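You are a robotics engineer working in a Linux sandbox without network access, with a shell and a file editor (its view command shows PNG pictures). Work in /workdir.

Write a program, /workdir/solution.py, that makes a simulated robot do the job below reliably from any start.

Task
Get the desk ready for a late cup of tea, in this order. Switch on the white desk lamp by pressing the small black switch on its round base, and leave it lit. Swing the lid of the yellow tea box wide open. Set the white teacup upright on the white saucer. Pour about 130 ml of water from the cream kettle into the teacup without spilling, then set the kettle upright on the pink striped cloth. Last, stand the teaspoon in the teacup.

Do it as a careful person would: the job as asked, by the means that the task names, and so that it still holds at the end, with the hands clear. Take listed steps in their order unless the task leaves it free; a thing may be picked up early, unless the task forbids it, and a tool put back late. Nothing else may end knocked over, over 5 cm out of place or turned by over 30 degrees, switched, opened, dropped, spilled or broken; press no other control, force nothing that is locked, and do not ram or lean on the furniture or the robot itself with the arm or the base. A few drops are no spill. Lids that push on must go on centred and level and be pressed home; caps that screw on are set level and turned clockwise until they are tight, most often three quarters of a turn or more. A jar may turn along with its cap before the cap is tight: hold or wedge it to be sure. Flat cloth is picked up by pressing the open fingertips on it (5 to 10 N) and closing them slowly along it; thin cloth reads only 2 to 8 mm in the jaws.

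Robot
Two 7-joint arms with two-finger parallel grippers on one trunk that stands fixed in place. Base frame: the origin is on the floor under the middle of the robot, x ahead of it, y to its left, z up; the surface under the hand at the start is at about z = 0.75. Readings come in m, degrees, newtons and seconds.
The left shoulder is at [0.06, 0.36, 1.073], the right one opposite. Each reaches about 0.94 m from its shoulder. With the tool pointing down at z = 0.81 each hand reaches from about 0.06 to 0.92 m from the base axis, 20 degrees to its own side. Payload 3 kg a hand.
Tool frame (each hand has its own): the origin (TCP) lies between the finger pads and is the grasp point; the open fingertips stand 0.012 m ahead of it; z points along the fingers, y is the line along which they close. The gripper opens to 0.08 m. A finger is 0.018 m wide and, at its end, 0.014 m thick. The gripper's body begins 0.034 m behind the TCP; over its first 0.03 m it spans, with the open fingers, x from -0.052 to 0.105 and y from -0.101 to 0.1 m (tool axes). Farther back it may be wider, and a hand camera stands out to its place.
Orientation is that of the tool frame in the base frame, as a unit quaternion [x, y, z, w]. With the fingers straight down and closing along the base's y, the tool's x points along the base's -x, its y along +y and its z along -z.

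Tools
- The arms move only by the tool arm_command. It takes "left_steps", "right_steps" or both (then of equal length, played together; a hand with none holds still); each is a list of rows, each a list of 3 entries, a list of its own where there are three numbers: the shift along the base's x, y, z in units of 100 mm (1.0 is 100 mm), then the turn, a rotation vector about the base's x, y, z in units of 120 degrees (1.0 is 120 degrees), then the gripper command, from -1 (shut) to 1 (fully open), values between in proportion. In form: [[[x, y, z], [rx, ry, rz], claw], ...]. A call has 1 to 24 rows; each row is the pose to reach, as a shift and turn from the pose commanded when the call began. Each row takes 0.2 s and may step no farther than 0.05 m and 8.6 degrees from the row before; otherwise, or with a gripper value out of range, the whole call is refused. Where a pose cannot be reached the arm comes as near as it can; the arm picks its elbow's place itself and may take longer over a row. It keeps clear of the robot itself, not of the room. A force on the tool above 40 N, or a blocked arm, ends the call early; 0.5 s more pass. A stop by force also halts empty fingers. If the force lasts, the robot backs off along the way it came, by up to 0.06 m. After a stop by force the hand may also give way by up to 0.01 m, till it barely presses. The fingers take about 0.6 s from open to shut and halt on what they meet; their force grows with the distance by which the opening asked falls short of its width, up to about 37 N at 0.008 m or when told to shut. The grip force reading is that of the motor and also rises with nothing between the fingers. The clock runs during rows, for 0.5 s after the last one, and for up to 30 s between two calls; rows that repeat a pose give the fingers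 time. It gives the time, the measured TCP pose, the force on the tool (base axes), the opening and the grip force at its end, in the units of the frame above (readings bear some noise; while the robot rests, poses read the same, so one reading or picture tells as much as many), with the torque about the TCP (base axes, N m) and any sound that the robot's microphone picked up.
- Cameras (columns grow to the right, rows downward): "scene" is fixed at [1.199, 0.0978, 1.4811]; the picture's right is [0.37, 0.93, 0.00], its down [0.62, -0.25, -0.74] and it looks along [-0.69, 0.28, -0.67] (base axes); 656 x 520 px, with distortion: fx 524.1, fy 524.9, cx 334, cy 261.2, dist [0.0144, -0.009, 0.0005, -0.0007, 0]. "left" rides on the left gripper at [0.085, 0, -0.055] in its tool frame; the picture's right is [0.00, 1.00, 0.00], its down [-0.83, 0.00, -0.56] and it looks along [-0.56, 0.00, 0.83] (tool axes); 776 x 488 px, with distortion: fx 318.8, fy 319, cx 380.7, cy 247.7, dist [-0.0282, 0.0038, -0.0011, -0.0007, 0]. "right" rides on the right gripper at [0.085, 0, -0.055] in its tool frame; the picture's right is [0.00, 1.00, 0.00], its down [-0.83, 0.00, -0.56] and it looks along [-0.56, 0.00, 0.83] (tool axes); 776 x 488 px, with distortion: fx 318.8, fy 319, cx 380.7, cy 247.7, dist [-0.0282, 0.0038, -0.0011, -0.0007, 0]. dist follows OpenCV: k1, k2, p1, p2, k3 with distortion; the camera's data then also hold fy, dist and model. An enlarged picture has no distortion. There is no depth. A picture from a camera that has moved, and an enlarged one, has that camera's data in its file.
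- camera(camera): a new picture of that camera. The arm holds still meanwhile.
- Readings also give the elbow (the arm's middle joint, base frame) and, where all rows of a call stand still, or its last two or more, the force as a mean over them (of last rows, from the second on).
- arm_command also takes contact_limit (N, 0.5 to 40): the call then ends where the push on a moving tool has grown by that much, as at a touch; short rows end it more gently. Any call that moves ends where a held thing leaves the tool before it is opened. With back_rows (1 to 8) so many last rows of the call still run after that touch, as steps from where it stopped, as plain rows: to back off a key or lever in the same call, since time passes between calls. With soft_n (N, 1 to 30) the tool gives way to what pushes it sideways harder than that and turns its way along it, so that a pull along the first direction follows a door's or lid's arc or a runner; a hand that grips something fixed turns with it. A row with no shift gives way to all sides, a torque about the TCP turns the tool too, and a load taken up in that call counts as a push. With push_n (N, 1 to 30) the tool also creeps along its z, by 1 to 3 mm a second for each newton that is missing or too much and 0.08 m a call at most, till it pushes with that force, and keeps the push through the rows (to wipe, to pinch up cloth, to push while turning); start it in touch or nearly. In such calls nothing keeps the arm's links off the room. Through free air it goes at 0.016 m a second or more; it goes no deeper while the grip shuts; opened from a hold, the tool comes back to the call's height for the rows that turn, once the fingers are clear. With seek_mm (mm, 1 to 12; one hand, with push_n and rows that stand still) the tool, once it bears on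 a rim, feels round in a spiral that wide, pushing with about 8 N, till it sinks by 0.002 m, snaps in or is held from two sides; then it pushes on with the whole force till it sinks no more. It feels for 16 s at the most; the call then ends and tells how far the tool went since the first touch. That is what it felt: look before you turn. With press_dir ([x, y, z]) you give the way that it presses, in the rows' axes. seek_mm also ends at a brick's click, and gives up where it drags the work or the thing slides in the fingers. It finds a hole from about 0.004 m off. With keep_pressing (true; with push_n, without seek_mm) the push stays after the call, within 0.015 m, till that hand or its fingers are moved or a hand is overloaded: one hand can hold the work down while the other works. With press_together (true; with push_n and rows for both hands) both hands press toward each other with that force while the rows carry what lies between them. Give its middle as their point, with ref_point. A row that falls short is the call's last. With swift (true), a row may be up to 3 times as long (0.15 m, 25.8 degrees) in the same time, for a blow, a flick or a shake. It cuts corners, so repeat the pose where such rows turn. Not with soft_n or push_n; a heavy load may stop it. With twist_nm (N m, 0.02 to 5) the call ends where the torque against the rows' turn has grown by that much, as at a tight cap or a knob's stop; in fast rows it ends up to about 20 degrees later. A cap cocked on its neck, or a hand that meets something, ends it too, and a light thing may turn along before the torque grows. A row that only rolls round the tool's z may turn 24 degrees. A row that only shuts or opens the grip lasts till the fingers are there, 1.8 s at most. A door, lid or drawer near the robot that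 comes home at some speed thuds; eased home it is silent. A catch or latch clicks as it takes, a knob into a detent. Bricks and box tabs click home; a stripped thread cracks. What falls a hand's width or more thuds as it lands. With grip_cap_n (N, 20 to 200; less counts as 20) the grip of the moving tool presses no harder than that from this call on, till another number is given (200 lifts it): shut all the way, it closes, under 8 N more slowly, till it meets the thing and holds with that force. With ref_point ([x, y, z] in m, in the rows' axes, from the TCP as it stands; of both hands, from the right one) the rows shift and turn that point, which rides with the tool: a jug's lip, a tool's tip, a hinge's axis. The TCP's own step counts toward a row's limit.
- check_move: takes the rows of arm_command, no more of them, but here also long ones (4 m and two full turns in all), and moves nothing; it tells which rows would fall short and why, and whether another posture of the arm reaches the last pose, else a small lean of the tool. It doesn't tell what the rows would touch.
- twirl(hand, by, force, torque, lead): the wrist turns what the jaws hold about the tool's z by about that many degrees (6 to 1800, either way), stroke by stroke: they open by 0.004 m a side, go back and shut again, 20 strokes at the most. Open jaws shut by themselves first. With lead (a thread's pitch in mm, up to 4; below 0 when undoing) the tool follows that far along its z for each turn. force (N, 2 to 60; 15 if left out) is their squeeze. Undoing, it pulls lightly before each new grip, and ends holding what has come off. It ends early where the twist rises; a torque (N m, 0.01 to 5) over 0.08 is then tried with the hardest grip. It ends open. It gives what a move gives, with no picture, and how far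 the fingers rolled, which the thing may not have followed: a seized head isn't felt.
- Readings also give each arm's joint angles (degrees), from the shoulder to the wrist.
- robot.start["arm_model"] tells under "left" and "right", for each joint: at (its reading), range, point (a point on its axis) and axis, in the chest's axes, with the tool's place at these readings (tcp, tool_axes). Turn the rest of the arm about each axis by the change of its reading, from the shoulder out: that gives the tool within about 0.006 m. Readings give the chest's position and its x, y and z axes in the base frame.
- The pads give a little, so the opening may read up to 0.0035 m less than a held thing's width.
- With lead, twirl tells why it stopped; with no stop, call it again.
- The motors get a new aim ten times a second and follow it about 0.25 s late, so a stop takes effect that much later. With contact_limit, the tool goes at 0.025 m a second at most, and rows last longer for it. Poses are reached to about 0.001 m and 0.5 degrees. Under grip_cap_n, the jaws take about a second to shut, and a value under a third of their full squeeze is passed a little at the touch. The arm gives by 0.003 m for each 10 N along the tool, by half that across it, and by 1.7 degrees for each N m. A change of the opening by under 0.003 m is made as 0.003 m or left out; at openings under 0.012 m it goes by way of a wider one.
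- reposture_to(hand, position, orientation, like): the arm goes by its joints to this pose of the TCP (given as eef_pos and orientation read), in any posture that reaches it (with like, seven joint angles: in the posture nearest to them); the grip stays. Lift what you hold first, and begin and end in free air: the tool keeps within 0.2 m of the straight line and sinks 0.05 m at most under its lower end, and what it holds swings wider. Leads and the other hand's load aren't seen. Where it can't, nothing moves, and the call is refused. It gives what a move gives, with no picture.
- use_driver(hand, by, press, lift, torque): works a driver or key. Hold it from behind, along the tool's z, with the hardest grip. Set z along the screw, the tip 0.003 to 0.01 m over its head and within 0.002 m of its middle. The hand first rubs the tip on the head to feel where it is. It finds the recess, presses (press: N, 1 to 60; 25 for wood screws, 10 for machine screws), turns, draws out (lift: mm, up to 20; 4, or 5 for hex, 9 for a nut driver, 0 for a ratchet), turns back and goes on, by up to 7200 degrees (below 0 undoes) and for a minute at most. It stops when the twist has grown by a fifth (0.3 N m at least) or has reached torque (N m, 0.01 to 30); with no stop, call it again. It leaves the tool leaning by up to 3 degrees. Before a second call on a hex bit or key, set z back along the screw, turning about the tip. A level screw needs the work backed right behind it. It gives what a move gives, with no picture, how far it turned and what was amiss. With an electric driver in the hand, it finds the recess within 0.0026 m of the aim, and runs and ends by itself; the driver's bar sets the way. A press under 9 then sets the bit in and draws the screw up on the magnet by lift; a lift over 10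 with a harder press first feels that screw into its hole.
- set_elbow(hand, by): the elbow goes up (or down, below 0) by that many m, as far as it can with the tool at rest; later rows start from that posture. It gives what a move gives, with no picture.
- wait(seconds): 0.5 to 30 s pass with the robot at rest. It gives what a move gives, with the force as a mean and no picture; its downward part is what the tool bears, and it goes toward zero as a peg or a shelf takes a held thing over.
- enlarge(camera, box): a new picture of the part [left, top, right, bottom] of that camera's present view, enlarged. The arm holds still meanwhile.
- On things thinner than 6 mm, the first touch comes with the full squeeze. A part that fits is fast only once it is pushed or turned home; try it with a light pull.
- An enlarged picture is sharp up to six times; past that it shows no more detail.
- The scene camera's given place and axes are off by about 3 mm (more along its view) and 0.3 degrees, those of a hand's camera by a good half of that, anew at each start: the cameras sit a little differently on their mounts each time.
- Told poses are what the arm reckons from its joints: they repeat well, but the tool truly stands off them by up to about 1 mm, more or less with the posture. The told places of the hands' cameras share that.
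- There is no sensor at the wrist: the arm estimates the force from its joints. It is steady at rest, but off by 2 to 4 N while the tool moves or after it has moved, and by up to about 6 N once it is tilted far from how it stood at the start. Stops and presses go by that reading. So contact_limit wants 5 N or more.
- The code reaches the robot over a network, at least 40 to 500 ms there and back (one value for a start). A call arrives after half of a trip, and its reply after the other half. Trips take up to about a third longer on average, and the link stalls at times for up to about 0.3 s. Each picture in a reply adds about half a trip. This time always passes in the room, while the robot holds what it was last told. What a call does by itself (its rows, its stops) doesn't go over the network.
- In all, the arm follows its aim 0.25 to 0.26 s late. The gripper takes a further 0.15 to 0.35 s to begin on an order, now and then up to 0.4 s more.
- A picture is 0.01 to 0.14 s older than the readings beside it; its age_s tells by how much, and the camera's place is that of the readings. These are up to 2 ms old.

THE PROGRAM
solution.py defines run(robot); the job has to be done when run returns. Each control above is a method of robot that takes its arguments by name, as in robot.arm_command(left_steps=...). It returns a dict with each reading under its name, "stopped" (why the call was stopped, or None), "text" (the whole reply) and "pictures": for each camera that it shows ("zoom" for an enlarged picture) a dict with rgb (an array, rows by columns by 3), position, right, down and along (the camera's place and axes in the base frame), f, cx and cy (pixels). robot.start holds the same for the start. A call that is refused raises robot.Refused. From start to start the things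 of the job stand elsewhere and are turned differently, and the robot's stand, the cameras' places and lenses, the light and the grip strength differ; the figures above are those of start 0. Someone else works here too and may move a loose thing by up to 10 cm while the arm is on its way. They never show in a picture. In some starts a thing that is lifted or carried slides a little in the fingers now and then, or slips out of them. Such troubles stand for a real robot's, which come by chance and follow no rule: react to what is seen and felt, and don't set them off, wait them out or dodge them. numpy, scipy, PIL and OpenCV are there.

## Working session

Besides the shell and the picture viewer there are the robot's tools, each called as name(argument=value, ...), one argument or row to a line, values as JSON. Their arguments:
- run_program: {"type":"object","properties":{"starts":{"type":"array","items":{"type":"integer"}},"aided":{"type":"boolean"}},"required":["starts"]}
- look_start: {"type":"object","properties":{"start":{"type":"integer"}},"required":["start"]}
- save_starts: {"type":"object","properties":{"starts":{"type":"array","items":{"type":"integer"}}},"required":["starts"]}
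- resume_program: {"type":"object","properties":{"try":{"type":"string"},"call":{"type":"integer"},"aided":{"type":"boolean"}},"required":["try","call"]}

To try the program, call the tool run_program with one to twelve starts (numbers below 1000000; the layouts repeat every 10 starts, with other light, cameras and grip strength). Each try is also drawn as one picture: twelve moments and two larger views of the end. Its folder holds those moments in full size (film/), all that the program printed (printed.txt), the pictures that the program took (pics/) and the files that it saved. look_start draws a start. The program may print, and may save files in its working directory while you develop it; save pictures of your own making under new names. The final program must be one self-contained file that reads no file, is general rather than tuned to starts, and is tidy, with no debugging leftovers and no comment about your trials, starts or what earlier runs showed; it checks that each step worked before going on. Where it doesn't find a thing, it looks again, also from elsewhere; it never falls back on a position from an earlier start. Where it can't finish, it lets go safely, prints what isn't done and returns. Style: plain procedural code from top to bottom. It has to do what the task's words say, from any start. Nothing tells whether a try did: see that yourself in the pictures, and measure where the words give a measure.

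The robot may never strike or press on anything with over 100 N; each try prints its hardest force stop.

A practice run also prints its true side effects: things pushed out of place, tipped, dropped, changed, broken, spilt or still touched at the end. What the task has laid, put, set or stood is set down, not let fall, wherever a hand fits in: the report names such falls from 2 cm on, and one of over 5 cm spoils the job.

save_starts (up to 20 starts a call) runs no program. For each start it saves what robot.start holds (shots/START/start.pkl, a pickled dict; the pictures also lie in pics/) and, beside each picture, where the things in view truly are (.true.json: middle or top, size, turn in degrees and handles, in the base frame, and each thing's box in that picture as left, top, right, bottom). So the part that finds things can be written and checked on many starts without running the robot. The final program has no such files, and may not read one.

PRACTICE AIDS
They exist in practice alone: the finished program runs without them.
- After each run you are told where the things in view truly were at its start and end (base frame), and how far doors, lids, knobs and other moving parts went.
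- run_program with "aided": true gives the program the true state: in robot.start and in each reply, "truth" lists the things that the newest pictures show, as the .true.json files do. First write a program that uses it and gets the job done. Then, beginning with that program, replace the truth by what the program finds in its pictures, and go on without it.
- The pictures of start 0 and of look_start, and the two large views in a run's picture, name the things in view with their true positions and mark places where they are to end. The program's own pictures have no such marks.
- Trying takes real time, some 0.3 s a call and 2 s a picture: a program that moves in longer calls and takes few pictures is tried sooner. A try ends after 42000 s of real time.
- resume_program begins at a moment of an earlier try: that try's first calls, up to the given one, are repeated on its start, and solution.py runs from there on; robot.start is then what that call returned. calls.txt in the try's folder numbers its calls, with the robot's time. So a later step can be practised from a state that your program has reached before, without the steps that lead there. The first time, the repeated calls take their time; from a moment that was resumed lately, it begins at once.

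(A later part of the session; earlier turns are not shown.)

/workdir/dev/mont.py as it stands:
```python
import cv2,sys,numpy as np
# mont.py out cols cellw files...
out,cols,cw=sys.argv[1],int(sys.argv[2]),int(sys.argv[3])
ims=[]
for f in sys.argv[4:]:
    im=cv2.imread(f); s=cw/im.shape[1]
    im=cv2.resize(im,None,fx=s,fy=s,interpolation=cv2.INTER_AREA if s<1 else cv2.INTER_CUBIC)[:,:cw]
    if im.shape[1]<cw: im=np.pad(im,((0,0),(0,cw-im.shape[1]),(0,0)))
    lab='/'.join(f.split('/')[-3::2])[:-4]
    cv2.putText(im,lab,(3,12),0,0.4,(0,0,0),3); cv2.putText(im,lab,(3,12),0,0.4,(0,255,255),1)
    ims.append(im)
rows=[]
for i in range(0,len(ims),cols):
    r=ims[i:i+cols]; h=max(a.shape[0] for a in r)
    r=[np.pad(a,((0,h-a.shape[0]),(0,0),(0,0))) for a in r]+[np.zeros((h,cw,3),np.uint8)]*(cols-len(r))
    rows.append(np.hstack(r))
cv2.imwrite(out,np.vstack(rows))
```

run_program(
  starts=[20,21,22,23,24,25,26,27,28,29],
  aided=true,
)

```text
start 20: the program ran to its end; ended at 315 s after 180 calls; force stops 0; side effects: none; picture: runs/029_start20/film.png
truly, at the start (base frame, m): desk lamp switch middle [0.749, 0.585, 0.772], slid to -0.0 (shut 0.0, open 0.002); tea box lid middle [0.544, 0.445, 0.8], turned to -0.0 degrees (shut 0.0, open 115.0); teacup middle [0.436, 0.391, 0.781], turned 140.0 degrees; saucer middle [0.608, 0.269, 0.76], turned -45.0 degrees; kettle middle [0.373, 0.168, 0.848], turned 121.0 degrees; dish cloth middle [0.643, 0.007, 0.753], its own corners [[0.535, 0.008, 0.751], [0.539, 0.003, 0.753], [0.542, 0.006, 0.754], [0.543, 0.011, 0.756]], 27% lying open; teaspoon middle [0.778, 0.176, 0.757], turned 59.0 degrees; kettle lid middle [0.387, 0.144, 0.949], turned to -0.0 degrees (shut 0.0, open 82.0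); tea box middle [0.544, 0.446, 0.774], turned -45.0 degrees; kettle switch middle [0.444, 0.238, 0.772], turned to -0.0 degrees (shut 0.0, open 14.0); desk lamp middle [0.686, 0.644, 0.978], turned -100.0 degrees; scale power key middle [0.808, 0.095, 0.766], slid to -0.0 (shut 0.0, open 0.002)
truly, at the end (base frame, m): desk lamp switch middle [0.749, 0.585, 0.772], slid to -0.0 (shut 0.0, open 0.002); tea box lid middle [0.58, 0.483, 0.83], turned to 105.3 degrees (shut 0.0, open 115.0); teacup middle [0.6, 0.279, 0.787], turned 138.0 degrees; saucer middle [0.608, 0.269, 0.76], turned -45.0 degrees; kettle middle [0.648, -0.022, 0.852], turned -76.0 degrees; dish cloth middle [0.642, 0.012, 0.752], its own corners [[0.534, 0.011, 0.751], [0.539, 0.006, 0.753], [0.541, 0.009, 0.755], [0.542, 0.014, 0.758]], 26% lying open; teaspoon middle [0.579, 0.255, 0.812], turned 43.0 degrees
truly, parts that move: desk lamp switch slides from 0 (shut) to 2 (open) mm: -0 at the start, -0 to 1.9 on the way, -0 at the end; tea box lid turns from 0 (shut) to 115 (open) degrees: -0 at the start, -0 to 105.3 on the way, 105.3 at the end; kettle lid turns from 0 (shut) to 82 (open) degrees: -0 at the start, -0 to -0 on the way, -0 at the end; kettle switch turns from 0 (shut) to 14 (open) degrees: -0 at the start, -0 to -0 on the way, 0 at the end; scale power key slides from 0 (shut) to 2 (open) mm: -0 at the start, -0 to -0 on the way, -0 at the end; left desk drawer slides from 0 (shut) to 320 (open) mm: 0 at the start, 0 to 0 on the way, 0 at the end; scale tare key slides from 0 (shut) to 2 (open) mm: -0 at the start, -0 to -0 on the way, -0 at the end
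poured 160.79799305256316 real 2177.208723783493

start 21: the program ran to its end; ended at 292 s after 195 calls; force stops 0; side effects: none; picture: runs/029_start21/film.png
truly, at the start (base frame, m): desk lamp switch middle [0.893, -0.216, 0.772], slid to -0.0 (shut 0.0, open 0.002); tea box lid middle [0.649, -0.17, 0.8], turned to -0.0 degrees (shut 0.0, open 115.0); teacup middle [0.412, -0.163, 0.781], turned -86.0 degrees; saucer middle [0.57, -0.34, 0.76], turned -90.0 degrees; kettle middle [0.359, -0.367, 0.848], turned 177.0 degrees; dish cloth middle [0.41, -0.55, 0.753], its own corners [[0.334, -0.473, 0.751], [0.333, -0.48, 0.753], [0.337, -0.479, 0.754], [0.341, -0.476, 0.756]], 27% lying open; teaspoon middle [0.616, -0.496, 0.757], turned -8.0 degrees; kettle lid middle [0.387, -0.369, 0.949], turned to -0.0 degrees (shut 0.0, open 82.0); scale power key middle [0.588, -0.604, 0.766], slid to -0.0 (shut 0.0, open 0.002); scale tare key middle [0.573, -0.715, 0.766], slid to -0.0 (shut 0.0, open 0.002); kettle switch middle [0.34, -0.27, 0.772], turned to -0.0 degrees (shut 0.0, open 14.0)
truly, at the end (base frame, m): desk lamp switch middle [0.893, -0.216, 0.772], slid to -0.0 (shut 0.0, open 0.002); tea box lid middle [0.698, -0.17, 0.829], turned to 111.6 degrees (shut 0.0, open 115.0); teacup middle [0.571, -0.353, 0.787], turned -86.0 degrees; saucer middle [0.57, -0.34, 0.76], turned -90.0 degrees; kettle middle [0.387, -0.528, 0.852], turned 142.0 degrees; dish cloth middle [0.409, -0.548, 0.752], its own corners [[0.334, -0.471, 0.751], [0.333, -0.477, 0.753], [0.337, -0.477, 0.756], [0.342, -0.474, 0.759]], 27% lying open; teaspoon middle [0.543, -0.32, 0.812], turned -23.0 degrees; kettle lid middle [0.409, -0.546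, 0.953], turned to -0.0 degrees (shut 0.0, open 82.0)
truly, parts that move: desk lamp switch slides from 0 (shut) to 2 (open) mm: -0 at the start, -0 to 1.5 on the way, -0 at the end; tea box lid turns from 0 (shut) to 115 (open) degrees: -0 at the start, -0 to 111.6 on the way, 111.6 at the end; kettle lid turns from 0 (shut) to 82 (open) degrees: -0 at the start, -0 to -0 on the way, -0 at the end; scale power key slides from 0 (shut) to 2 (open) mm: -0 at the start, -0 to -0 on the way, -0 at the end; scale tare key slides from 0 (shut) to 2 (open) mm: -0 at the start, -0 to -0 on the way, -0 at the end; kettle switch turns from 0 (shut) to 14 (open) degrees: -0 at the start, -0 to -0 on the way, 0 at the end
poured 118.86340430280225 real 1980.655030965805

start 22: the program ran to its end; ended at 322 s after 224 calls; force stops 0; side effects: none; picture: runs/029_start22/film.png
truly, at the start (base frame, m): desk lamp switch middle [0.893, -0.167, 0.772], slid to -0.0 (shut 0.0, open 0.002); tea box lid middle [0.649, -0.12, 0.8], turned to -0.0 degrees (shut 0.0, open 115.0); teacup middle [0.485, -0.103, 0.781], turned 21.0 degrees; saucer middle [0.57, -0.29, 0.76], turned -90.0 degrees; kettle middle [0.391, -0.29, 0.848], turned 0.0 degrees; dish cloth middle [0.41, -0.5, 0.753], its own corners [[0.334, -0.423, 0.751], [0.333, -0.43, 0.753], [0.337, -0.429, 0.754], [0.341, -0.426, 0.756]], 27% lying open; teaspoon middle [0.6, -0.44, 0.757], turned 90.0 degrees; kettle lid middle [0.363, -0.29, 0.949], turned to -0.0 degrees (shut 0.0, open 82.0); kettle switch middle [0.415, -0.387, 0.772], turned to -0.0 degrees (shut 0.0, open 14.0); tea box middle [0.65, -0.12, 0.774], turned -90.0 degrees
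truly, at the end (base frame, m): desk lamp switch middle [0.893, -0.167, 0.772], slid to -0.0 (shut 0.0, open 0.002); tea box lid middle [0.7, -0.12, 0.83], turned to 107.4 degrees (shut 0.0, open 115.0); teacup middle [0.581, -0.286, 0.787], turned 19.0 degrees; saucer middle [0.57, -0.29, 0.76], turned -90.0 degrees; kettle middle [0.401, -0.533, 0.852], turned -126.0 degrees; dish cloth middle [0.41, -0.503, 0.752], its own corners [[0.335, -0.425, 0.751], [0.334, -0.432, 0.753], [0.339, -0.431, 0.754], [0.343, -0.429, 0.757]], 27% lying open; teaspoon middle [0.557, -0.319, 0.811], turned 75.0 degrees; kettle lid middle [0.418, -0.512, 0.953], turned to -0.0 degrees (shut 0.0, open 82.0)
truly, parts that move: desk lamp switch slides from 0 (shut) to 2 (open) mm: -0 at the start, -0 to 2 on the way, -0 at the end; tea box lid turns from 0 (shut) to 115 (open) degrees: -0 at the start, -0 to 107.4 on the way, 107.4 at the end; kettle lid turns from 0 (shut) to 82 (open) degrees: -0 at the start, -0 to -0 on the way, -0 at the end; kettle switch turns from 0 (shut) to 14 (open) degrees: -0 at the start, -0 to -0 on the way, 0 at the end; scale power key slides from 0 (shut) to 2 (open) mm: -0 at the start, -0 to -0 on the way, -0 at the end; scale tare key slides from 0 (shut) to 2 (open) mm: -0 at the start, -0 to -0 on the way, -0 at the end; exercise book cover turns from 180 (shut) to 0 (open) degrees: 0 at the start, 0 to 0 on the way, 0 at the end
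poured 106.96619688723281 real 2390.3844487667084

start 23: the program ran to its end; ended at 458 s after 233 calls; force stops 0; side effects: none; picture: runs/029_start23/film.png
truly, at the start (base frame, m): desk lamp switch middle [0.943, -0.216, 0.772], slid to -0.0 (shut 0.0, open 0.002); tea box lid middle [0.699, -0.17, 0.8], turned to -0.0 degrees (shut 0.0, open 115.0); teacup middle [0.333, -0.147, 0.781], turned 69.0 degrees; saucer middle [0.62, -0.34, 0.76], turned -90.0 degrees; kettle middle [0.441, -0.34, 0.848], turned 0.0 degrees; dish cloth middle [0.46, -0.55, 0.753], its own corners [[0.384, -0.473, 0.751], [0.383, -0.48, 0.753], [0.387, -0.479, 0.754], [0.391, -0.476, 0.756]], 27% lying open; teaspoon middle [0.618, -0.494, 0.757], turned 32.0 degrees; kettle lid middle [0.413, -0.339, 0.949], turned to -0.0 degrees (shut 0.0, open 82.0); kettle switch middle [0.465, -0.437, 0.772], turned to -0.0 degrees (shut 0.0, open 14.0)
truly, at the end (base frame, m): desk lamp switch middle [0.943, -0.216, 0.772], slid to -0.0 (shut 0.0, open 0.002); tea box lid middle [0.749, -0.17, 0.829], turned to 112.1 degrees (shut 0.0, open 115.0); teacup middle [0.624, -0.329, 0.787], turned 71.0 degrees; saucer middle [0.62, -0.34, 0.76], turned -90.0 degrees; kettle middle [0.438, -0.529, 0.852], turned 142.0 degrees; dish cloth middle [0.466, -0.556, 0.752], its own corners [[0.39, -0.48, 0.751], [0.389, -0.487, 0.753], [0.394, -0.486, 0.756], [0.398, -0.483, 0.758]], 27% lying open; teaspoon middle [0.636, -0.368, 0.811], turned 114.0 degrees; kettle lid middle [0.459, -0.547, 0.953], turned to -0.0 degrees (shut 0.0, open 82.0)
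truly, parts that move: desk lamp switch slides from 0 (shut) to 2 (open) mm: -0 at the start, -0 to 1.6 on the way, -0 at the end; tea box lid turns from 0 (shut) to 115 (open) degrees: -0 at the start, -0 to 112.1 on the way, 112.1 at the end; kettle lid turns from 0 (shut) to 82 (open) degrees: -0 at the start, -0 to -0 on the way, -0 at the end; kettle switch turns from 0 (shut) to 14 (open) degrees: -0 at the start, -0 to -0 on the way, 0 at the end; scale power key slides from 0 (shut) to 2 (open) mm: -0 at the start, -0 to -0 on the way, -0 at the end; left desk drawer slides from 0 (shut) to 320 (open) mm: 0 at the start, 0 to 0 on the way, 0 at the end; scale tare key slides from 0 (shut) to 2 (open) mm: -0 at the start, -0 to -0 on the way, -0 at the end
FAILED stand_spoon_in_cup the fingers missed the spoon
poured 156.1596895672526 real 2347.09606051445

start 24: the program ran to its end; ended at 299 s after 182 calls; force stops 0; side effects: none; picture: runs/029_start24/film.png
truly, at the start (base frame, m): desk lamp switch middle [0.893, -0.166, 0.772], slid to -0.0 (shut 0.0, open 0.002); tea box lid middle [0.649, -0.12, 0.8], turned to -0.0 degrees (shut 0.0, open 115.0); teacup middle [0.362, -0.096, 0.781], turned -161.0 degrees; saucer middle [0.57, -0.29, 0.76], turned -90.0 degrees; kettle middle [0.345, -0.289, 0.848], turned 21.0 degrees; dish cloth middle [0.41, -0.5, 0.753], its own corners [[0.334, -0.423, 0.751], [0.333, -0.43, 0.753], [0.337, -0.429, 0.754], [0.341, -0.426, 0.756]], 27% lying open; teaspoon middle [0.615, -0.468, 0.757], turned 6.0 degrees; kettle lid middle [0.319, -0.298, 0.949], turned to -0.0 degrees (shut 0.0, open 82.0); kettle switch middle [0.402, -0.37, 0.772], turned to -0.0 degrees (shut 0.0, open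 14.0); scale power key middle [0.588, -0.554, 0.766], slid to -0.0 (shut 0.0, open 0.002); tea box middle [0.65, -0.12, 0.774], turned -90.0 degrees; scale tare key middle [0.573, -0.665, 0.766], slid to -0.0 (shut 0.0, open 0.002); desk scale middle [0.656, -0.62, 0.759], turned -98.0 degrees; game console middle [0.74, -0.31, 0.767], turned -90.0 degrees; wallet middle [0.775, -0.45, 0.759], turned -78.0 degrees; desk lamp middle [0.89, -0.081, 0.978], turned -145.0 degrees
truly, at the end (base frame, m): desk lamp switch middle [0.893, -0.166, 0.772], slid to -0.0 (shut 0.0, open 0.002); tea box lid middle [0.698, -0.12, 0.829], turned to 112.4 degrees (shut 0.0, open 115.0); teacup middle [0.574, -0.302, 0.787], turned -76.0 degrees; saucer middle [0.57, -0.29, 0.76], turned -90.0 degrees; kettle middle [0.383, -0.485, 0.852], turned 153.0 degrees; dish cloth middle [0.411, -0.5, 0.752], its own corners [[0.333, -0.425, 0.751], [0.332, -0.431, 0.753], [0.337, -0.431, 0.756], [0.341, -0.428, 0.759]], 27% lying open; teaspoon middle [0.548, -0.266, 0.812], turned -33.0 degrees; kettle lid middle [0.408, -0.499, 0.953], turned to -0.0 degrees (shut 0.0, open 82.0)
truly, parts that move: desk lamp switch slides from 0 (shut) to 2 (open) mm: -0 at the start, -0 to 2 on the way, -0 at the end; tea box lid turns from 0 (shut) to 115 (open) degrees: -0 at the start, -0 to 112.4 on the way, 112.4 at the end; kettle lid turns from 0 (shut) to 82 (open) degrees: -0 at the start, -0 to -0 on the way, -0 at the end; kettle switch turns from 0 (shut) to 14 (open) degrees: -0 at the start, -0 to -0 on the way, 0 at the end; scale power key slides from 0 (shut) to 2 (open) mm: -0 at the start, -0 to -0 on the way, -0 at the end; scale tare key slides from 0 (shut) to 2 (open) mm: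 -0 at the start, -0 to -0 on the way, -0 at the end
poured 138.75673456899756 real 2047.1727259159088

start 25: the program ran to its end; ended at 370 s after 193 calls; force stops 0; side effects: none; picture: runs/029_start25/film.png
truly, at the start (base frame, m): desk lamp switch middle [0.749, 0.585, 0.772], slid to -0.0 (shut 0.0, open 0.002); tea box lid middle [0.544, 0.445, 0.8], turned to -0.0 degrees (shut 0.0, open 115.0); teacup middle [0.319, 0.197, 0.781], turned -134.0 degrees; saucer middle [0.608, 0.269, 0.76], turned -45.0 degrees; kettle middle [0.482, 0.142, 0.848], turned 45.0 degrees; dish cloth middle [0.643, 0.007, 0.753], its own corners [[0.535, 0.008, 0.751], [0.539, 0.002, 0.753], [0.542, 0.006, 0.754], [0.543, 0.011, 0.756]], 27% lying open; teaspoon middle [0.768, 0.191, 0.757], turned 35.0 degrees; kettle lid middle [0.462, 0.123, 0.949], turned to -0.0 degrees (shut 0.0, open 82.0); tea box middle [0.544, 0.445, 0.774], turned -45.0 degrees; kettle switch middle [0.567, 0.091, 0.772], turned to -0.0 degrees (shut 0.0, open 14.0)
truly, at the end (base frame, m): desk lamp switch middle [0.749, 0.585, 0.772], slid to -0.0 (shut 0.0, open 0.002); tea box lid middle [0.578, 0.479, 0.829], turned to 112.9 degrees (shut 0.0, open 115.0); teacup middle [0.596, 0.269, 0.787], turned -176.0 degrees; saucer middle [0.608, 0.269, 0.76], turned -45.0 degrees; kettle middle [0.61, 0.005, 0.852], turned 151.0 degrees; dish cloth middle [0.634, -0.001, 0.752], its own corners [[0.526, -0.002, 0.751], [0.53, -0.007, 0.753], [0.533, -0.003, 0.756], [0.534, 0.001, 0.758]], 26% lying open; teaspoon middle [0.58, 0.253, 0.811], turned 32.0 degrees
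truly, parts that move: desk lamp switch slides from 0 (shut) to 2 (open) mm: -0 at the start, -0 to 2 on the way, -0 at the end; tea box lid turns from 0 (shut) to 115 (open) degrees: -0 at the start, -0 to 112.9 on the way, 112.9 at the end; kettle lid turns from 0 (shut) to 82 (open) degrees: -0 at the start, -0 to -0 on the way, -0 at the end; kettle switch turns from 0 (shut) to 14 (open) degrees: -0 at the start, -0 to -0 on the way, 0 at the end; left desk drawer slides from 0 (shut) to 320 (open) mm: 0 at the start, 0 to 0 on the way, 0 at the end; scale power key slides from 0 (shut) to 2 (open) mm: -0 at the start, -0 to -0 on the way, -0 at the end; scale tare key slides from 0 (shut) to 2 (open) mm: -0 at the start, -0 to -0 on the way, -0 at the end
poured 42.124175927888764 real 2117.2548220157623

start 26: the program ran to its end; ended at 360 s after 204 calls; force stops 0; side effects: none; picture: runs/029_start26/film.png
truly, at the start (base frame, m): desk lamp switch middle [0.893, -0.166, 0.772], slid to -0.0 (shut 0.0, open 0.002); tea box lid middle [0.649, -0.12, 0.8], turned to -0.0 degrees (shut 0.0, open 115.0); teacup middle [0.452, -0.094, 0.781], turned -145.0 degrees; saucer middle [0.57, -0.29, 0.76], turned -90.0 degrees; kettle middle [0.391, -0.29, 0.848], turned 0.0 degrees; dish cloth middle [0.41, -0.5, 0.753], its own corners [[0.334, -0.423, 0.751], [0.333, -0.43, 0.753], [0.337, -0.429, 0.754], [0.341, -0.426, 0.756]], 27% lying open; teaspoon middle [0.615, -0.45, 0.757], turned -21.0 degrees; kettle lid middle [0.363, -0.289, 0.949], turned to -0.0 degrees (shut 0.0, open 82.0); kettle switch middle [0.415, -0.387, 0.772], turned to -0.0 degrees (shut 0.0, open 14.0); tea box middle [0.65, -0.12, 0.774], turned -90.0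 degrees; scale power key middle [0.588, -0.554, 0.766], slid to -0.0 (shut 0.0, open 0.002); scale tare key middle [0.573, -0.665, 0.766], slid to -0.0 (shut 0.0, open 0.002); desk lamp middle [0.89, -0.081, 0.978], turned -145.0 degrees; desk scale middle [0.656, -0.62, 0.759], turned -98.0 degrees; game console middle [0.74, -0.31, 0.767], turned -90.0 degrees
truly, at the end (base frame, m): desk lamp switch middle [0.893, -0.166, 0.772], slid to -0.0 (shut 0.0, open 0.002); tea box lid middle [0.7, -0.12, 0.829], turned to 109.0 degrees (shut 0.0, open 115.0); teacup middle [0.567, -0.301, 0.787], turned -105.0 degrees; saucer middle [0.57, -0.29, 0.76], turned -90.0 degrees; kettle middle [0.401, -0.533, 0.852], turned -128.0 degrees; dish cloth middle [0.413, -0.502, 0.752], its own corners [[0.339, -0.424, 0.751], [0.338, -0.43, 0.753], [0.342, -0.43, 0.754], [0.346, -0.427, 0.757]], 27% lying open; teaspoon middle [0.542, -0.275, 0.811], turned -24.0 degrees; kettle lid middle [0.418, -0.512, 0.953], turned to -0.0 degrees (shut 0.0, open 82.0)
truly, parts that move: desk lamp switch slides from 0 (shut) to 2 (open) mm: -0 at the start, -0 to 2 on the way, -0 at the end; tea box lid turns from 0 (shut) to 115 (open) degrees: -0 at the start, -0 to 109 on the way, 109 at the end; kettle lid turns from 0 (shut) to 82 (open) degrees: -0 at the start, -0 to -0 on the way, -0 at the end; kettle switch turns from 0 (shut) to 14 (open) degrees: -0 at the start, -0 to -0 on the way, 0 at the end; scale power key slides from 0 (shut) to 2 (open) mm: -0 at the start, -0 to -0 on the way, -0 at the end; scale tare key slides from 0 (shut) to 2 (open) mm: -0 at the start, -0 to -0 on the way, -0 at the end; exercise book cover turns from 180 (shut) to 0 (open) degrees: 0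 at the start, 0 to 0 on the way, 0 at the end
poured 120.99416062465262 real 2915.4932034015656

start 27: the program ran to its end; ended at 382 s after 196 calls; force stops 0; side effects: none; picture: runs/029_start27/film.png
truly, at the start (base frame, m): desk lamp switch middle [0.893, -0.166, 0.772], slid to -0.0 (shut 0.0, open 0.002); tea box lid middle [0.649, -0.12, 0.8], turned to -0.0 degrees (shut 0.0, open 115.0); teacup middle [0.382, -0.112, 0.781], turned -133.0 degrees; saucer middle [0.593, -0.262, 0.76], turned -180.0 degrees; kettle middle [0.323, -0.332, 0.848], turned 179.0 degrees; dish cloth middle [0.41, -0.5, 0.753], its own corners [[0.334, -0.423, 0.751], [0.333, -0.43, 0.753], [0.337, -0.429, 0.754], [0.341, -0.426, 0.756]], 27% lying open; teaspoon middle [0.568, -0.475, 0.757], turned 168.0 degrees; kettle lid middle [0.351, -0.332, 0.949], turned to -0.0 degrees (shut 0.0, open 82.0); kettle switch middle [0.3, -0.235, 0.772], turned to -0.0 degrees (shut 0.0, open 14.0); tea box middle [0.65, -0.12, 0.774], turned -90.0 degrees; desk lamp middle [0.89, -0.081, 0.978], turned -145.0 degrees; scale power key middle [0.588, -0.554, 0.766], slid to -0.0 (shut 0.0, open 0.002); game console middle [0.74, -0.31, 0.767], turned -90.0 degrees
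truly, at the end (base frame, m): desk lamp switch middle [0.893, -0.166, 0.772], slid to -0.0 (shut 0.0, open 0.002); tea box lid middle [0.699, -0.12, 0.829], turned to 112.0 degrees (shut 0.0, open 115.0); teacup middle [0.594, -0.274, 0.787], turned -91.0 degrees; saucer middle [0.593, -0.262, 0.76], turned -180.0 degrees; kettle middle [0.386, -0.479, 0.852], turned 143.0 degrees; dish cloth middle [0.412, -0.5, 0.752], its own corners [[0.336, -0.423, 0.751], [0.336, -0.43, 0.753], [0.34, -0.429, 0.756], [0.344, -0.427, 0.758]], 26% lying open; teaspoon middle [0.621, -0.283, 0.812], turned 155.0 degrees; kettle lid middle [0.408, -0.497, 0.953], turned to -0.0 degrees (shut 0.0, open 82.0)
truly, parts that move: desk lamp switch slides from 0 (shut) to 2 (open) mm: -0 at the start, -0 to 1.6 on the way, -0 at the end; tea box lid turns from 0 (shut) to 115 (open) degrees: -0 at the start, -0 to 112 on the way, 112 at the end; kettle lid turns from 0 (shut) to 82 (open) degrees: -0 at the start, -0 to -0 on the way, -0 at the end; kettle switch turns from 0 (shut) to 14 (open) degrees: -0 at the start, -0 to -0 on the way, 0 at the end; scale power key slides from 0 (shut) to 2 (open) mm: -0 at the start, -0 to -0 on the way, -0 at the end; scale tare key slides from 0 (shut) to 2 (open) mm: -0 at the start, -0 to -0 on the way, -0 at the end
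poured 118.59654595252368 real 2389.8718621730804

start 28: the program ran to its end; ended at 149 s after 82 calls; force stops 0; side effects: saucer was pushed out of place; picture: runs/029_start28/film.png
truly, at the start (base frame, m): desk lamp switch middle [0.893, -0.117, 0.772], slid to -0.0 (shut 0.0, open 0.002); tea box lid middle [0.649, -0.07, 0.8], turned to -0.0 degrees (shut 0.0, open 115.0); teacup middle [0.516, -0.038, 0.781], turned 2.0 degrees; saucer middle [0.57, -0.24, 0.76], turned -90.0 degrees; kettle middle [0.338, -0.106, 0.848], turned 80.0 degrees; dish cloth middle [0.41, -0.45, 0.753], its own corners [[0.334, -0.373, 0.751], [0.333, -0.38, 0.753], [0.337, -0.379, 0.754], [0.341, -0.376, 0.756]], 27% lying open; teaspoon middle [0.604, -0.439, 0.757], turned 170.0 degrees; kettle lid middle [0.333, -0.134, 0.949], turned to -0.0 degrees (shut 0.0, open 82.0); kettle switch middle [0.438, -0.099, 0.772], turned to -0.0 degrees (shut 0.0, open 14.0); scale power key middle [0.588, -0.504, 0.766], slid to -0.0 (shut 0.0, open 0.002); tea box middle [0.65, -0.07, 0.774], turned -90.0 degrees; game console middle [0.74, -0.26, 0.767], turned -90.0 degrees; scale tare key middle [0.572, -0.615, 0.766], slid to -0.0 (shut 0.0, open 0.002); desk lamp middle [0.89, -0.031, 0.978], turned -145.0 degrees; desk scale middle [0.655, -0.57, 0.759], turned -98.0 degrees; wallet middle [0.775, -0.4, 0.759], turned -78.0 degrees
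truly, at the end (base frame, m): desk lamp switch middle [0.893, -0.117, 0.772], slid to -0.0 (shut 0.0, open 0.002); tea box lid middle [0.701, -0.069, 0.83], turned to 106.3 degrees (shut 0.0, open 115.0); teacup middle [0.617, -0.388, 0.788], turned -11.0 degrees; saucer middle [0.619, -0.385, 0.76], turned -87.0 degrees; kettle middle [0.338, -0.106, 0.848], turned 80.0 degrees; dish cloth middle [0.41, -0.45, 0.753], its own corners [[0.334, -0.373, 0.751], [0.333, -0.38, 0.753], [0.337, -0.379, 0.754], [0.341, -0.376, 0.756]], 27% lying open; teaspoon middle [0.603, -0.441, 0.757], turned 170.0 degrees
truly, parts that move: desk lamp switch slides from 0 (shut) to 2 (open) mm: -0 at the start, -0 to 2 on the way, -0 at the end; tea box lid turns from 0 (shut) to 115 (open) degrees: -0 at the start, -0 to 106.3 on the way, 106.3 at the end; kettle lid turns from 0 (shut) to 82 (open) degrees: -0 at the start, -0 to -0 on the way, -0 at the end; kettle switch turns from 0 (shut) to 14 (open) degrees: -0 at the start, -0 to -0 on the way, -0 at the end; scale power key slides from 0 (shut) to 2 (open) mm: -0 at the start, -0 to -0 on the way, -0 at the end; scale tare key slides from 0 (shut) to 2 (open) mm: -0 at the start, -0 to -0 on the way, -0 at the end
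FAILED set_cup_on_saucer the cup does not stand in the middle of the saucer
FAILED set_cup_on_saucer no way to get at the cup
FAILED set_cup_on_saucer no way to get at the cup
poured 0 real 194.24229288101196

start 29: the program ran to its end; ended at 344 s after 245 calls; force stops 0; side effects: none; picture: runs/029_start29/film.png
truly, at the start (base frame, m): desk lamp switch middle [0.893, -0.166, 0.772], slid to -0.0 (shut 0.0, open 0.002); tea box lid middle [0.649, -0.12, 0.8], turned to -0.0 degrees (shut 0.0, open 115.0); teacup middle [0.39, -0.129, 0.781], turned -96.0 degrees; saucer middle [0.57, -0.29, 0.76], turned -90.0 degrees; kettle middle [0.391, -0.29, 0.848], turned 0.0 degrees; dish cloth middle [0.41, -0.5, 0.753], its own corners [[0.334, -0.423, 0.751], [0.333, -0.43, 0.753], [0.337, -0.429, 0.754], [0.341, -0.426, 0.756]], 27% lying open; teaspoon middle [0.59, -0.411, 0.757], turned -5.0 degrees; kettle lid middle [0.363, -0.289, 0.949], turned to -0.0 degrees (shut 0.0, open 82.0); tea box middle [0.65, -0.12, 0.774], turned -90.0 degrees; kettle switch middle [0.415, -0.387, 0.772], turned to -0.0 degrees (shut 0.0, open 14.0); scale power key middle [0.588, -0.554, 0.766], slid to -0.0 (shut 0.0, open 0.002); desk lamp middle [0.89, -0.081, 0.978], turned -145.0 degrees; scale tare key middle [0.573, -0.665, 0.766], slid to -0.0 (shut 0.0, open 0.002); desk scale middle [0.656, -0.62, 0.759], turned -98.0 degrees
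truly, at the end (base frame, m): desk lamp switch middle [0.893, -0.166, 0.772], slid to -0.0 (shut 0.0, open 0.002); tea box lid middle [0.698, -0.12, 0.829], turned to 112.1 degrees (shut 0.0, open 115.0); teacup middle [0.569, -0.301, 0.787], turned -97.0 degrees; saucer middle [0.57, -0.29, 0.76], turned -90.0 degrees; kettle middle [0.395, -0.529, 0.852], turned -122.0 degrees; dish cloth middle [0.409, -0.502, 0.752], its own corners [[0.333, -0.425, 0.751], [0.332, -0.431, 0.753], [0.337, -0.431, 0.755], [0.341, -0.428, 0.757]], 27% lying open; teaspoon middle [0.565, -0.321, 0.811], turned 76.0 degrees; kettle lid middle [0.41, -0.507, 0.953], turned to -0.0 degrees (shut 0.0, open 82.0)
truly, parts that move: desk lamp switch slides from 0 (shut) to 2 (open) mm: -0 at the start, -0 to 2 on the way, -0 at the end; tea box lid turns from 0 (shut) to 115 (open) degrees: -0 at the start, -0 to 112.1 on the way, 112.1 at the end; kettle lid turns from 0 (shut) to 82 (open) degrees: -0 at the start, -0 to -0 on the way, -0 at the end; kettle switch turns from 0 (shut) to 14 (open) degrees: -0 at the start, -0 to -0 on the way, 0 at the end; scale power key slides from 0 (shut) to 2 (open) mm: -0 at the start, -0 to -0 on the way, -0 at the end; scale tare key slides from 0 (shut) to 2 (open) mm: -0 at the start, -0 to -0 on the way, -0 at the end; exercise book cover turns from 180 (shut) to 0 (open) degrees: 0 at the start, 0 to 0 on the way, 0 at the end
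poured 144.81837316558534 real 2509.3741929531097
```

```bash
cd /workdir
for s in 20 21 22 23 24 25 26 27 29; do echo == $s; grep "\] tilt" runs/029_start$s/log.txt | python3 -c "
import sys,re
for l in sys.stdin:
    m=re.match(r'\[(.*?) s, (\d+) real\] tilt (\S+) poured (\S+) flow (\S+) (.*)',l); w=eval(m[6]); print(m[1],m[2],'t',m[3],'p',m[4],'f',m[5],'w0',round(w[0][1]),[round(w[0][1]-x[1]) for x in w[1:]],'dt %.2f'%(w[1][0]-w[0][0]))
" | awk '{ if (NR>3) print }'; grep -c heard runs/029_start$s/log.txt; done
```

```text
== 20
183.8 327 t 57.5 p 0 f 1.6 w0 1452 [2] dt 1.40
187.8 380 t 60.0 p 0 f 0.0 w0 1329 [0] dt 1.40
192.7 559 t 62.5 p 0 f 0.0 w0 1540 [0] dt 1.20
197.5 744 t 65.0 p 0 f 1.6 w0 1391 [2] dt 1.20
201.5 855 t 67.5 p 0 f 1.6 w0 1409 [2] dt 1.20
205.5 1013 t 70.0 p 0 f 0.0 w0 1473 [0] dt 1.20
210.8 1249 t 72.5 p 17 f 6.7 w0 1398 [12, 17] dt 1.40
219.1 1619 t 74.0 p 70 f 4.9 w0 1357 [11, 22, 29, 31] dt 1.40
223.3 1817 t 75.5 p 135 f 21.2 w0 1329 [28] dt 1.20
1
== 21
177.8 228 t 57.5 p 0 f 1.0 w0 1519 [1] dt 1.00
181.1 232 t 60.0 p 0 f 0.0 w0 1424 [0] dt 1.00
185.3 281 t 62.5 p 0 f 2.0 w0 1570 [4, 4] dt 1.00
188.6 395 t 65.0 p 0 f 0.0 w0 1587 [-1] dt 1.20
191.9 526 t 67.5 p 0 f 0.0 w0 1438 [-3] dt 1.00
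195.2 657 t 70.0 p 0 f 0.0 w0 1559 [-1] dt 1.20
198.4 807 t 72.5 p 0 f 1.0 w0 1427 [1] dt 1.00
204.8 1117 t 75.0 p 29 f 5.7 w0 1416 [11, 17, 24, 28] dt 1.00
212.3 1463 t 76.5 p 89 f 5.8 w0 1508 [12, 21, 30, 35, 40] dt 1.00
216.4 1653 t 78.0 p 112 f 5.4 w0 1243 [7, 11] dt 1.20
1
== 22
169.7 220 t 55.5 p 22 f 0.0 w0 1453 [0, 0] dt 1.20
174.5 226 t 57.0 p 23 f 0.4 w0 1415 [0, 1] dt 1.00
179.3 233 t 58.5 p 20 f 0.0 w0 1531 [-4, -3] dt 1.00
184.1 319 t 60.0 p 27 f 2.2 w0 1549 [2, 5] dt 1.20
189.0 398 t 61.5 p 26 f 0.0 w0 1670 [-2, -4] dt 1.20
193.8 456 t 63.0 p 28 f 0.0 w0 1520 [2, 0] dt 1.20
199.0 539 t 64.5 p 26 f 0.0 w0 1488 [-1, -2] dt 1.20
203.9 706 t 66.0 p 25 f 0.0 w0 1541 [-1, -1] dt 1.20
208.7 869 t 67.5 p 25 f 0.0 w0 1455 [-2, 0] dt 1.00
213.5 1024 t 69.0 p 24 f 0.0 w0 1577 [0, -1] dt 1.20
218.3 1206 t 70.5 p 25 f 0.4 w0 1722 [0, 1] dt 1.20
223.2 1390 t 72.0 p 34 f 2.1 w0 1570 [3, 5] dt 1.20
228.0 1585 t 73.5 p 43 f 1.3 w0 1602 [3, 3] dt 1.20
232.8 1776 t 75.0 p 58 f 3.1 w0 1529 [5, 7] dt 1.20
237.7 1945 t 76.5 p 76 f 3.8 w0 1563 [5, 9] dt 1.20
242.7 2110 t 78.0 p 101 f 5.1 w0 1451 [7, 12] dt 1.20
1
== 23
196.0 241 t 57.5 p 0 f 0.0 w0 1567 [-3] dt 1.40
200.0 341 t 60.0 p 0 f 0.8 w0 1454 [1] dt 1.40
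204.1 436 t 62.5 p 0 f 0.0 w0 1377 [-3] dt 1.20
208.1 525 t 65.0 p 0 f 0.8 w0 1402 [1] dt 1.20
212.2 667 t 67.5 p 0 f 0.0 w0 1513 [0] dt 1.40
218.9 919 t 70.0 p 31 f 7.0 w0 1468 [26, 26, 31] dt 1.40
224.4 1149 t 71.5 p 45 f 1.2 w0 1502 [1, 3] dt 1.20
230.2 1386 t 73.0 p 79 f 6.3 w0 1459 [13, 16] dt 1.20
237.1 1695 t 74.5 p 123 f 5.2 w0 1290 [12, 18, 20] dt 1.20
241.4 1876 t 76.0 p 149 f 6.3 w0 1254 [8] dt 1.40
1
== 24
174.0 217 t 57.5 p 0 f 0.0 w0 1546 [-1] dt 1.20
177.6 222 t 60.0 p 0 f 0.0 w0 1539 [-3] dt 1.20
181.2 299 t 62.5 p 0 f 0.8 w0 1520 [1] dt 1.20
184.8 421 t 65.0 p 0 f 0.0 w0 1387 [-1] dt 1.20
188.4 568 t 67.5 p 0 f 0.0 w0 1464 [-1] dt 1.20
192.0 715 t 70.0 p 0 f 0.0 w0 1583 [0] dt 1.20
198.0 974 t 72.5 p 16 f 4.7 w0 1538 [13, 18, 16] dt 1.20
204.0 1249 t 74.0 p 57 f 6.9 w0 1493 [10, 17, 24] dt 1.20
210.0 1522 t 75.5 p 97 f 6.2 w0 1470 [9, 17, 21] dt 1.20
213.7 1693 t 77.0 p 128 f 9.3 w0 1297 [11] dt 1.20
1
== 25
217.3 255 t 57.5 p 0 f 0.0 w0 1409 [0] dt 1.40
221.7 262 t 60.0 p 0 f 0.0 w0 1363 [-1] dt 1.40
226.1 332 t 62.5 p 0 f 0.7 w0 1548 [1] dt 1.40
230.5 472 t 65.0 p 0 f 0.0 w0 1283 [0] dt 1.40
234.9 638 t 67.5 p 0 f 0.0 w0 1437 [-6] dt 1.40
239.3 812 t 70.0 p 0 f 0.0 w0 1575 [-2] dt 1.40
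243.7 989 t 72.5 p 0 f 2.9 w0 1408 [4] dt 1.40
251.0 1313 t 75.0 p 29 f 6.8 w0 1382 [12, 24, 29] dt 1.40
257.5 1554 t 76.5 p 40 f 0.0 w0 1298 [-1, -1] dt 1.40
263.8 1774 t 78.0 p 42 f 0.0 w0 1394 [2, 0] dt 1.60
1
== 26
194.6 241 t 57.5 p 0 f 0.7 w0 1173 [1] dt 1.40
198.9 248 t 60.0 p 0 f 0.0 w0 1132 [-2] dt 1.40
204.7 256 t 62.5 p 6 f 2.2 w0 1199 [5, 6] dt 1.40
211.2 434 t 64.0 p 7 f 0.0 w0 1125 [-4, -3] dt 1.40
217.3 674 t 65.5 p 3 f 0.0 w0 1061 [-1, -4] dt 1.60
223.4 813 t 67.0 p 1 f 0.0 w0 1065 [-1, -2] dt 1.60
228.1 950 t 68.5 p 1 f 0.0 w0 1236 [0] dt 1.40
232.9 1132 t 70.0 p 3 f 0.8 w0 1249 [1] dt 1.20
238.9 1346 t 71.5 p 2 f 0.0 w0 1244 [2, -5] dt 1.40
245.0 1560 t 73.0 p 22 f 4.0 w0 1216 [7, 11] dt 1.40
251.2 1841 t 74.5 p 50 f 4.6 w0 1157 [7, 13] dt 1.40
257.2 2091 t 76.0 p 87 f 5.6 w0 1100 [11, 15] dt 1.40
263.4 2345 t 77.5 p 102 f 1.1 w0 1124 [2, 3] dt 1.20
269.5 2586 t 79.0 p 118 f 2.4 w0 1078 [6, 7] dt 1.40
1
== 27
232.3 275 t 57.5 p 0 f 1.4 w0 929 [2] dt 1.40
236.7 348 t 60.0 p 0 f 0.0 w0 939 [-1] dt 1.40
241.0 442 t 62.5 p 0 f 0.0 w0 953 [-2] dt 1.60
245.3 585 t 65.0 p 0 f 1.5 w0 1018 [2] dt 1.40
249.8 740 t 67.5 p 0 f 1.3 w0 991 [2] dt 1.60
254.1 866 t 70.0 p 0 f 0.7 w0 1076 [1] dt 1.40
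258.6 1025 t 72.5 p 0 f 0.7 w0 939 [1] dt 1.60
267.0 1415 t 75.0 p 43 f 6.1 w0 953 [17, 28, 37, 43] dt 1.40
276.0 1819 t 76.5 p 101 f 5.0 w0 896 [12, 22, 30, 34] dt 1.40
282.1 2055 t 78.0 p 117 f 1.5 w0 812 [3, 4] dt 1.40
1
== 29
161.5 207 t 55.5 p 41 f 3.2 w0 1274 [7, 7] dt 1.20
165.7 213 t 57.0 p 49 f 1.5 w0 1220 [2, 3] dt 1.00
170.0 220 t 58.5 p 47 f 0.0 w0 1280 [-3, -4] dt 1.00
174.3 289 t 60.0 p 61 f 3.9 w0 1168 [5, 8] dt 1.00
178.8 296 t 61.5 p 64 f 0.0 w0 1020 [-1, -1] dt 1.00
183.1 381 t 63.0 p 68 f 0.9 w0 1147 [2, 2] dt 1.20
187.5 540 t 64.5 p 68 f 0.0 w0 1112 [0, -1] dt 1.00
191.8 628 t 66.0 p 69 f 0.5 w0 1124 [0, 1] dt 1.00
196.1 792 t 67.5 p 68 f 0.0 w0 1110 [-1, -2] dt 1.20
200.3 960 t 69.0 p 74 f 1.5 w0 1123 [3, 3] dt 1.00
204.7 1136 t 70.5 p 72 f 0.0 w0 1220 [-1, -3] dt 1.00
209.0 1311 t 72.0 p 75 f 1.0 w0 1262 [1, 2] dt 1.00
215.6 1613 t 73.5 p 111 f 5.8 w0 1011 [8, 15, 22, 26] dt 1.20
219.9 1819 t 75.0 p 86 f 0.0 w0 1032 [-38, -32] dt 1.20
224.1 2001 t 76.5 p 98 f 3.9 w0 1112 [4, 8] dt 1.00
227.6 2141 t 78.0 p 130 f 12.0 w0 1198 [13] dt 1.20
1
```

```bash
cd /workdir; f=""; for s in 20 21 22 23 24 25 26 27 29; do f="$f $(ls runs/029_start$s/pics/*zoom.png | tail -2 | head -1)"; done; python3 dev/mont.py view/a.png 5 380 $f; for s in 22 25 29; do echo == $s; grep -A200 "bring the kettle to the cup" runs/029_start$s/log.txt | grep -B200 "bring the kettle to the cloth" | grep -v "\] tilt" | cut -c1-210 | (head -12; echo ...; tail -14); done
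```

```text
== 22
[139.2 s, 174 real]   plan bring the kettle to the cup right ease 1.00 cost 0.30 nudge 0
[149.2 s, 190 real] load kettle w 0.0229 F [ -1.8   0.4 -13.5] T [-0.35 -0.06  0.11] believed [ 0.487 -0.437  0.955] yaw -120 tilt 46 {'centre': [0.488, -0.442, 0.957], 'yaw': -124.0, 'tilt': 47, 'foot_top_z': 
[152.9 s, 196 real]    W [-0.92, -1.86, -15.45] [-0.9, -2.1, -15.5] [-0.04, 0.1, -0.02] []
[154.1 s, 198 real]    W [-0.92, -2.06, -15.43] [-1.0, -2.0, -15.4] [-0.05, 0.08, 0.0] []
[156.5 s, 201 real]    W [-3.5, -2.24, -14.6] [-3.6, -2.2, -14.5] [-0.1, -0.26, -0.32] []
[157.7 s, 202 real]    W [-3.59, -2.28, -14.43] [-3.7, -2.3, -14.5] [-0.11, -0.25, -0.34] []
[158.9 s, 204 real]    W [-3.61, -2.28, -14.42] [-3.6, -2.3, -14.4] [-0.1, -0.25, -0.33] []
[160.0 s, 205 real]    W [-3.58, -2.31, -14.44] [-3.5, -2.4, -14.3] [-0.12, -0.26, -0.35] []
[162.5 s, 209 real]    W [-3.21, -1.38, -15.41] [-3.3, -1.4, -15.4] [-0.09, -0.2, -0.17] []
[163.7 s, 211 real]    W [-3.17, -1.39, -15.41] [-3.2, -1.4, -15.4] [-0.1, -0.17, -0.16] []
[164.8 s, 212 real]    W [-3.21, -1.41, -15.41] [-3.3, -1.4, -15.5] [-0.09, -0.19, -0.15] []
[167.3 s, 216 real]    W [-1.62, -1.48, -14.25] [-1.5, -1.5, -14.3] [0.05, -0.37, 0.0] []
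...
== 25
[183.0 s, 207 real]   plan bring the kettle to the cup left ease 1.00 cost 0.47 nudge 0
[197.5 s, 227 real] load kettle w 0.0229 F [  0.7  -1.  -14.6] T [-0.29  0.02  0.48] believed [0.482 0.162 0.955] yaw -141 tilt 46 {'centre': [0.482, 0.16, 0.956], 'yaw': -143.0, 'tilt': 46, 'foot_top_z': [0.80
[202.6 s, 235 real]    W [1.84, -1.79, -14.48] [1.9, -1.9, -14.5] [-0.1, 0.0, 0.27] []
[204.0 s, 237 real]    W [1.81, -1.79, -14.48] [1.7, -1.7, -14.5] [-0.12, 0.0, 0.27] []
[207.0 s, 241 real]    W [-0.87, -0.31, -14.79] [-0.8, -0.3, -14.8] [-0.18, -0.19, -0.05] []
[208.4 s, 243 real]    W [-0.85, -0.3, -14.78] [-0.8, -0.4, -14.8] [-0.18, -0.19, -0.05] []
[211.4 s, 247 real]    W [1.47, -1.37, -13.65] [1.4, -1.3, -13.6] [-0.19, -0.32, 0.28] []
[212.9 s, 249 real]    W [1.49, -1.36, -13.63] [1.5, -1.4, -13.7] [-0.18, -0.31, 0.28] []
[215.8 s, 253 real]    W [0.89, 0.2, -13.82] [0.8, 0.2, -13.8] [-0.15, -0.33, 0.19] []
[217.3 s, 255 real]    W [0.88, 0.18, -13.82] [0.8, 0.2, -13.8] [-0.15, -0.33, 0.19] []
[220.2 s, 259 real]    W [1.25, -1.38, -13.37] [1.2, -1.4, -13.5] [0.07, -0.25, 0.25] []
[221.7 s, 262 real]    W [1.24, -1.4, -13.38] [1.4, -1.4, -13.3] [0.06, -0.25, 0.27] []
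...
== 29
[133.3 s, 166 real]   plan bring the kettle to the cup right ease 1.00 cost 0.30 nudge 0
[143.2 s, 180 real] load kettle w 0.0226 F [ -2.7   1.  -11.9] T [-0.4   0.1  -0.36] believed [ 0.487 -0.433  0.955] yaw -120 tilt 46 {'centre': [0.487, -0.435, 0.956], 'yaw': -122.0, 'tilt': 46, 'foot_top_z': 
[146.4 s, 186 real]    W [-1.51, 1.81, -12.35] [-1.5, 1.9, -12.4] [-0.53, 0.03, -0.09] []
[147.5 s, 187 real]    W [-1.52, 1.81, -12.36] [-1.5, 1.8, -12.4] [-0.53, 0.02, -0.11] []
[149.7 s, 190 real]    W [-2.0, 0.46, -13.21] [-2.1, 0.5, -13.1] [-0.35, -0.01, -0.19] []
[150.8 s, 192 real]    W [-2.05, 0.48, -13.06] [-2.1, 0.5, -13.1] [-0.36, -0.02, -0.18] []
[151.8 s, 193 real]    W [-2.04, 0.49, -13.06] [-2.1, 0.5, -13.0] [-0.37, -0.01, -0.21] []
[152.9 s, 195 real]    W [-2.04, 0.49, -13.04] [-2.0, 0.5, -13.1] [-0.35, -0.01, -0.21] []
[155.1 s, 198 real]    W [-2.4, 1.1, -13.86] [-2.4, 1.1, -13.8] [-0.32, -0.03, -0.25] []
[156.1 s, 199 real]    W [-2.38, 1.08, -13.85] [-2.4, 1.1, -13.9] [-0.31, -0.04, -0.25] []
[157.2 s, 201 real]    W [-2.37, 1.09, -13.84] [-2.4, 1.1, -13.8] [-0.3, -0.03, -0.24] []
[159.3 s, 204 real]    W [-2.6, 0.91, -12.5] [-2.8, 0.9, -12.4] [-0.32, -0.2, -0.33] []
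...
```

View /workdir/view/a.png

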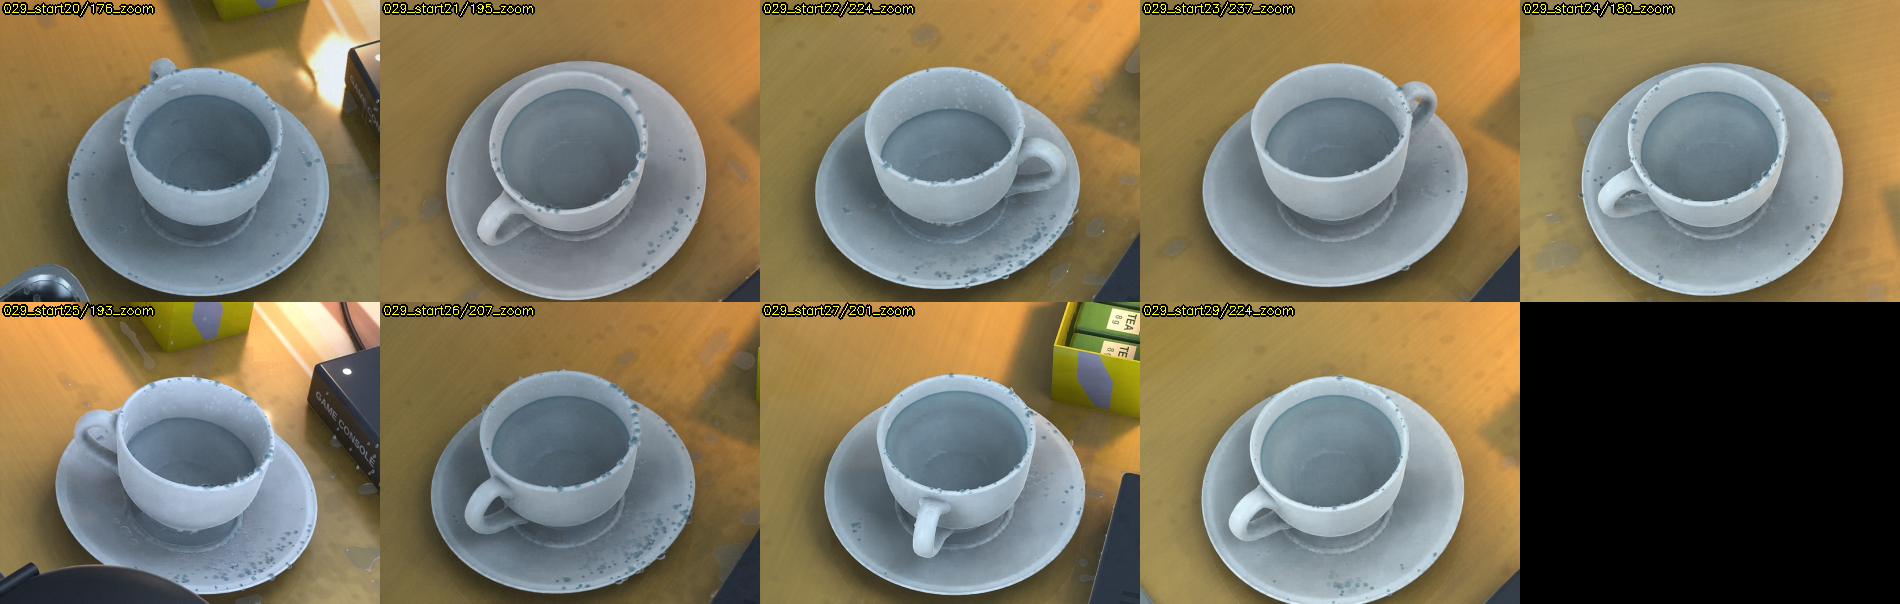

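```bash
cd /workdir; f=""; for s in 20 21 22 23 24 25 26 27 29; do f="$f $(ls runs/029_start$s/pics/*zoom.png | tail -7 | head -4)"; done; python3 dev/mont.py view/a.png 8 240 $f
```

```text
(no output)
```

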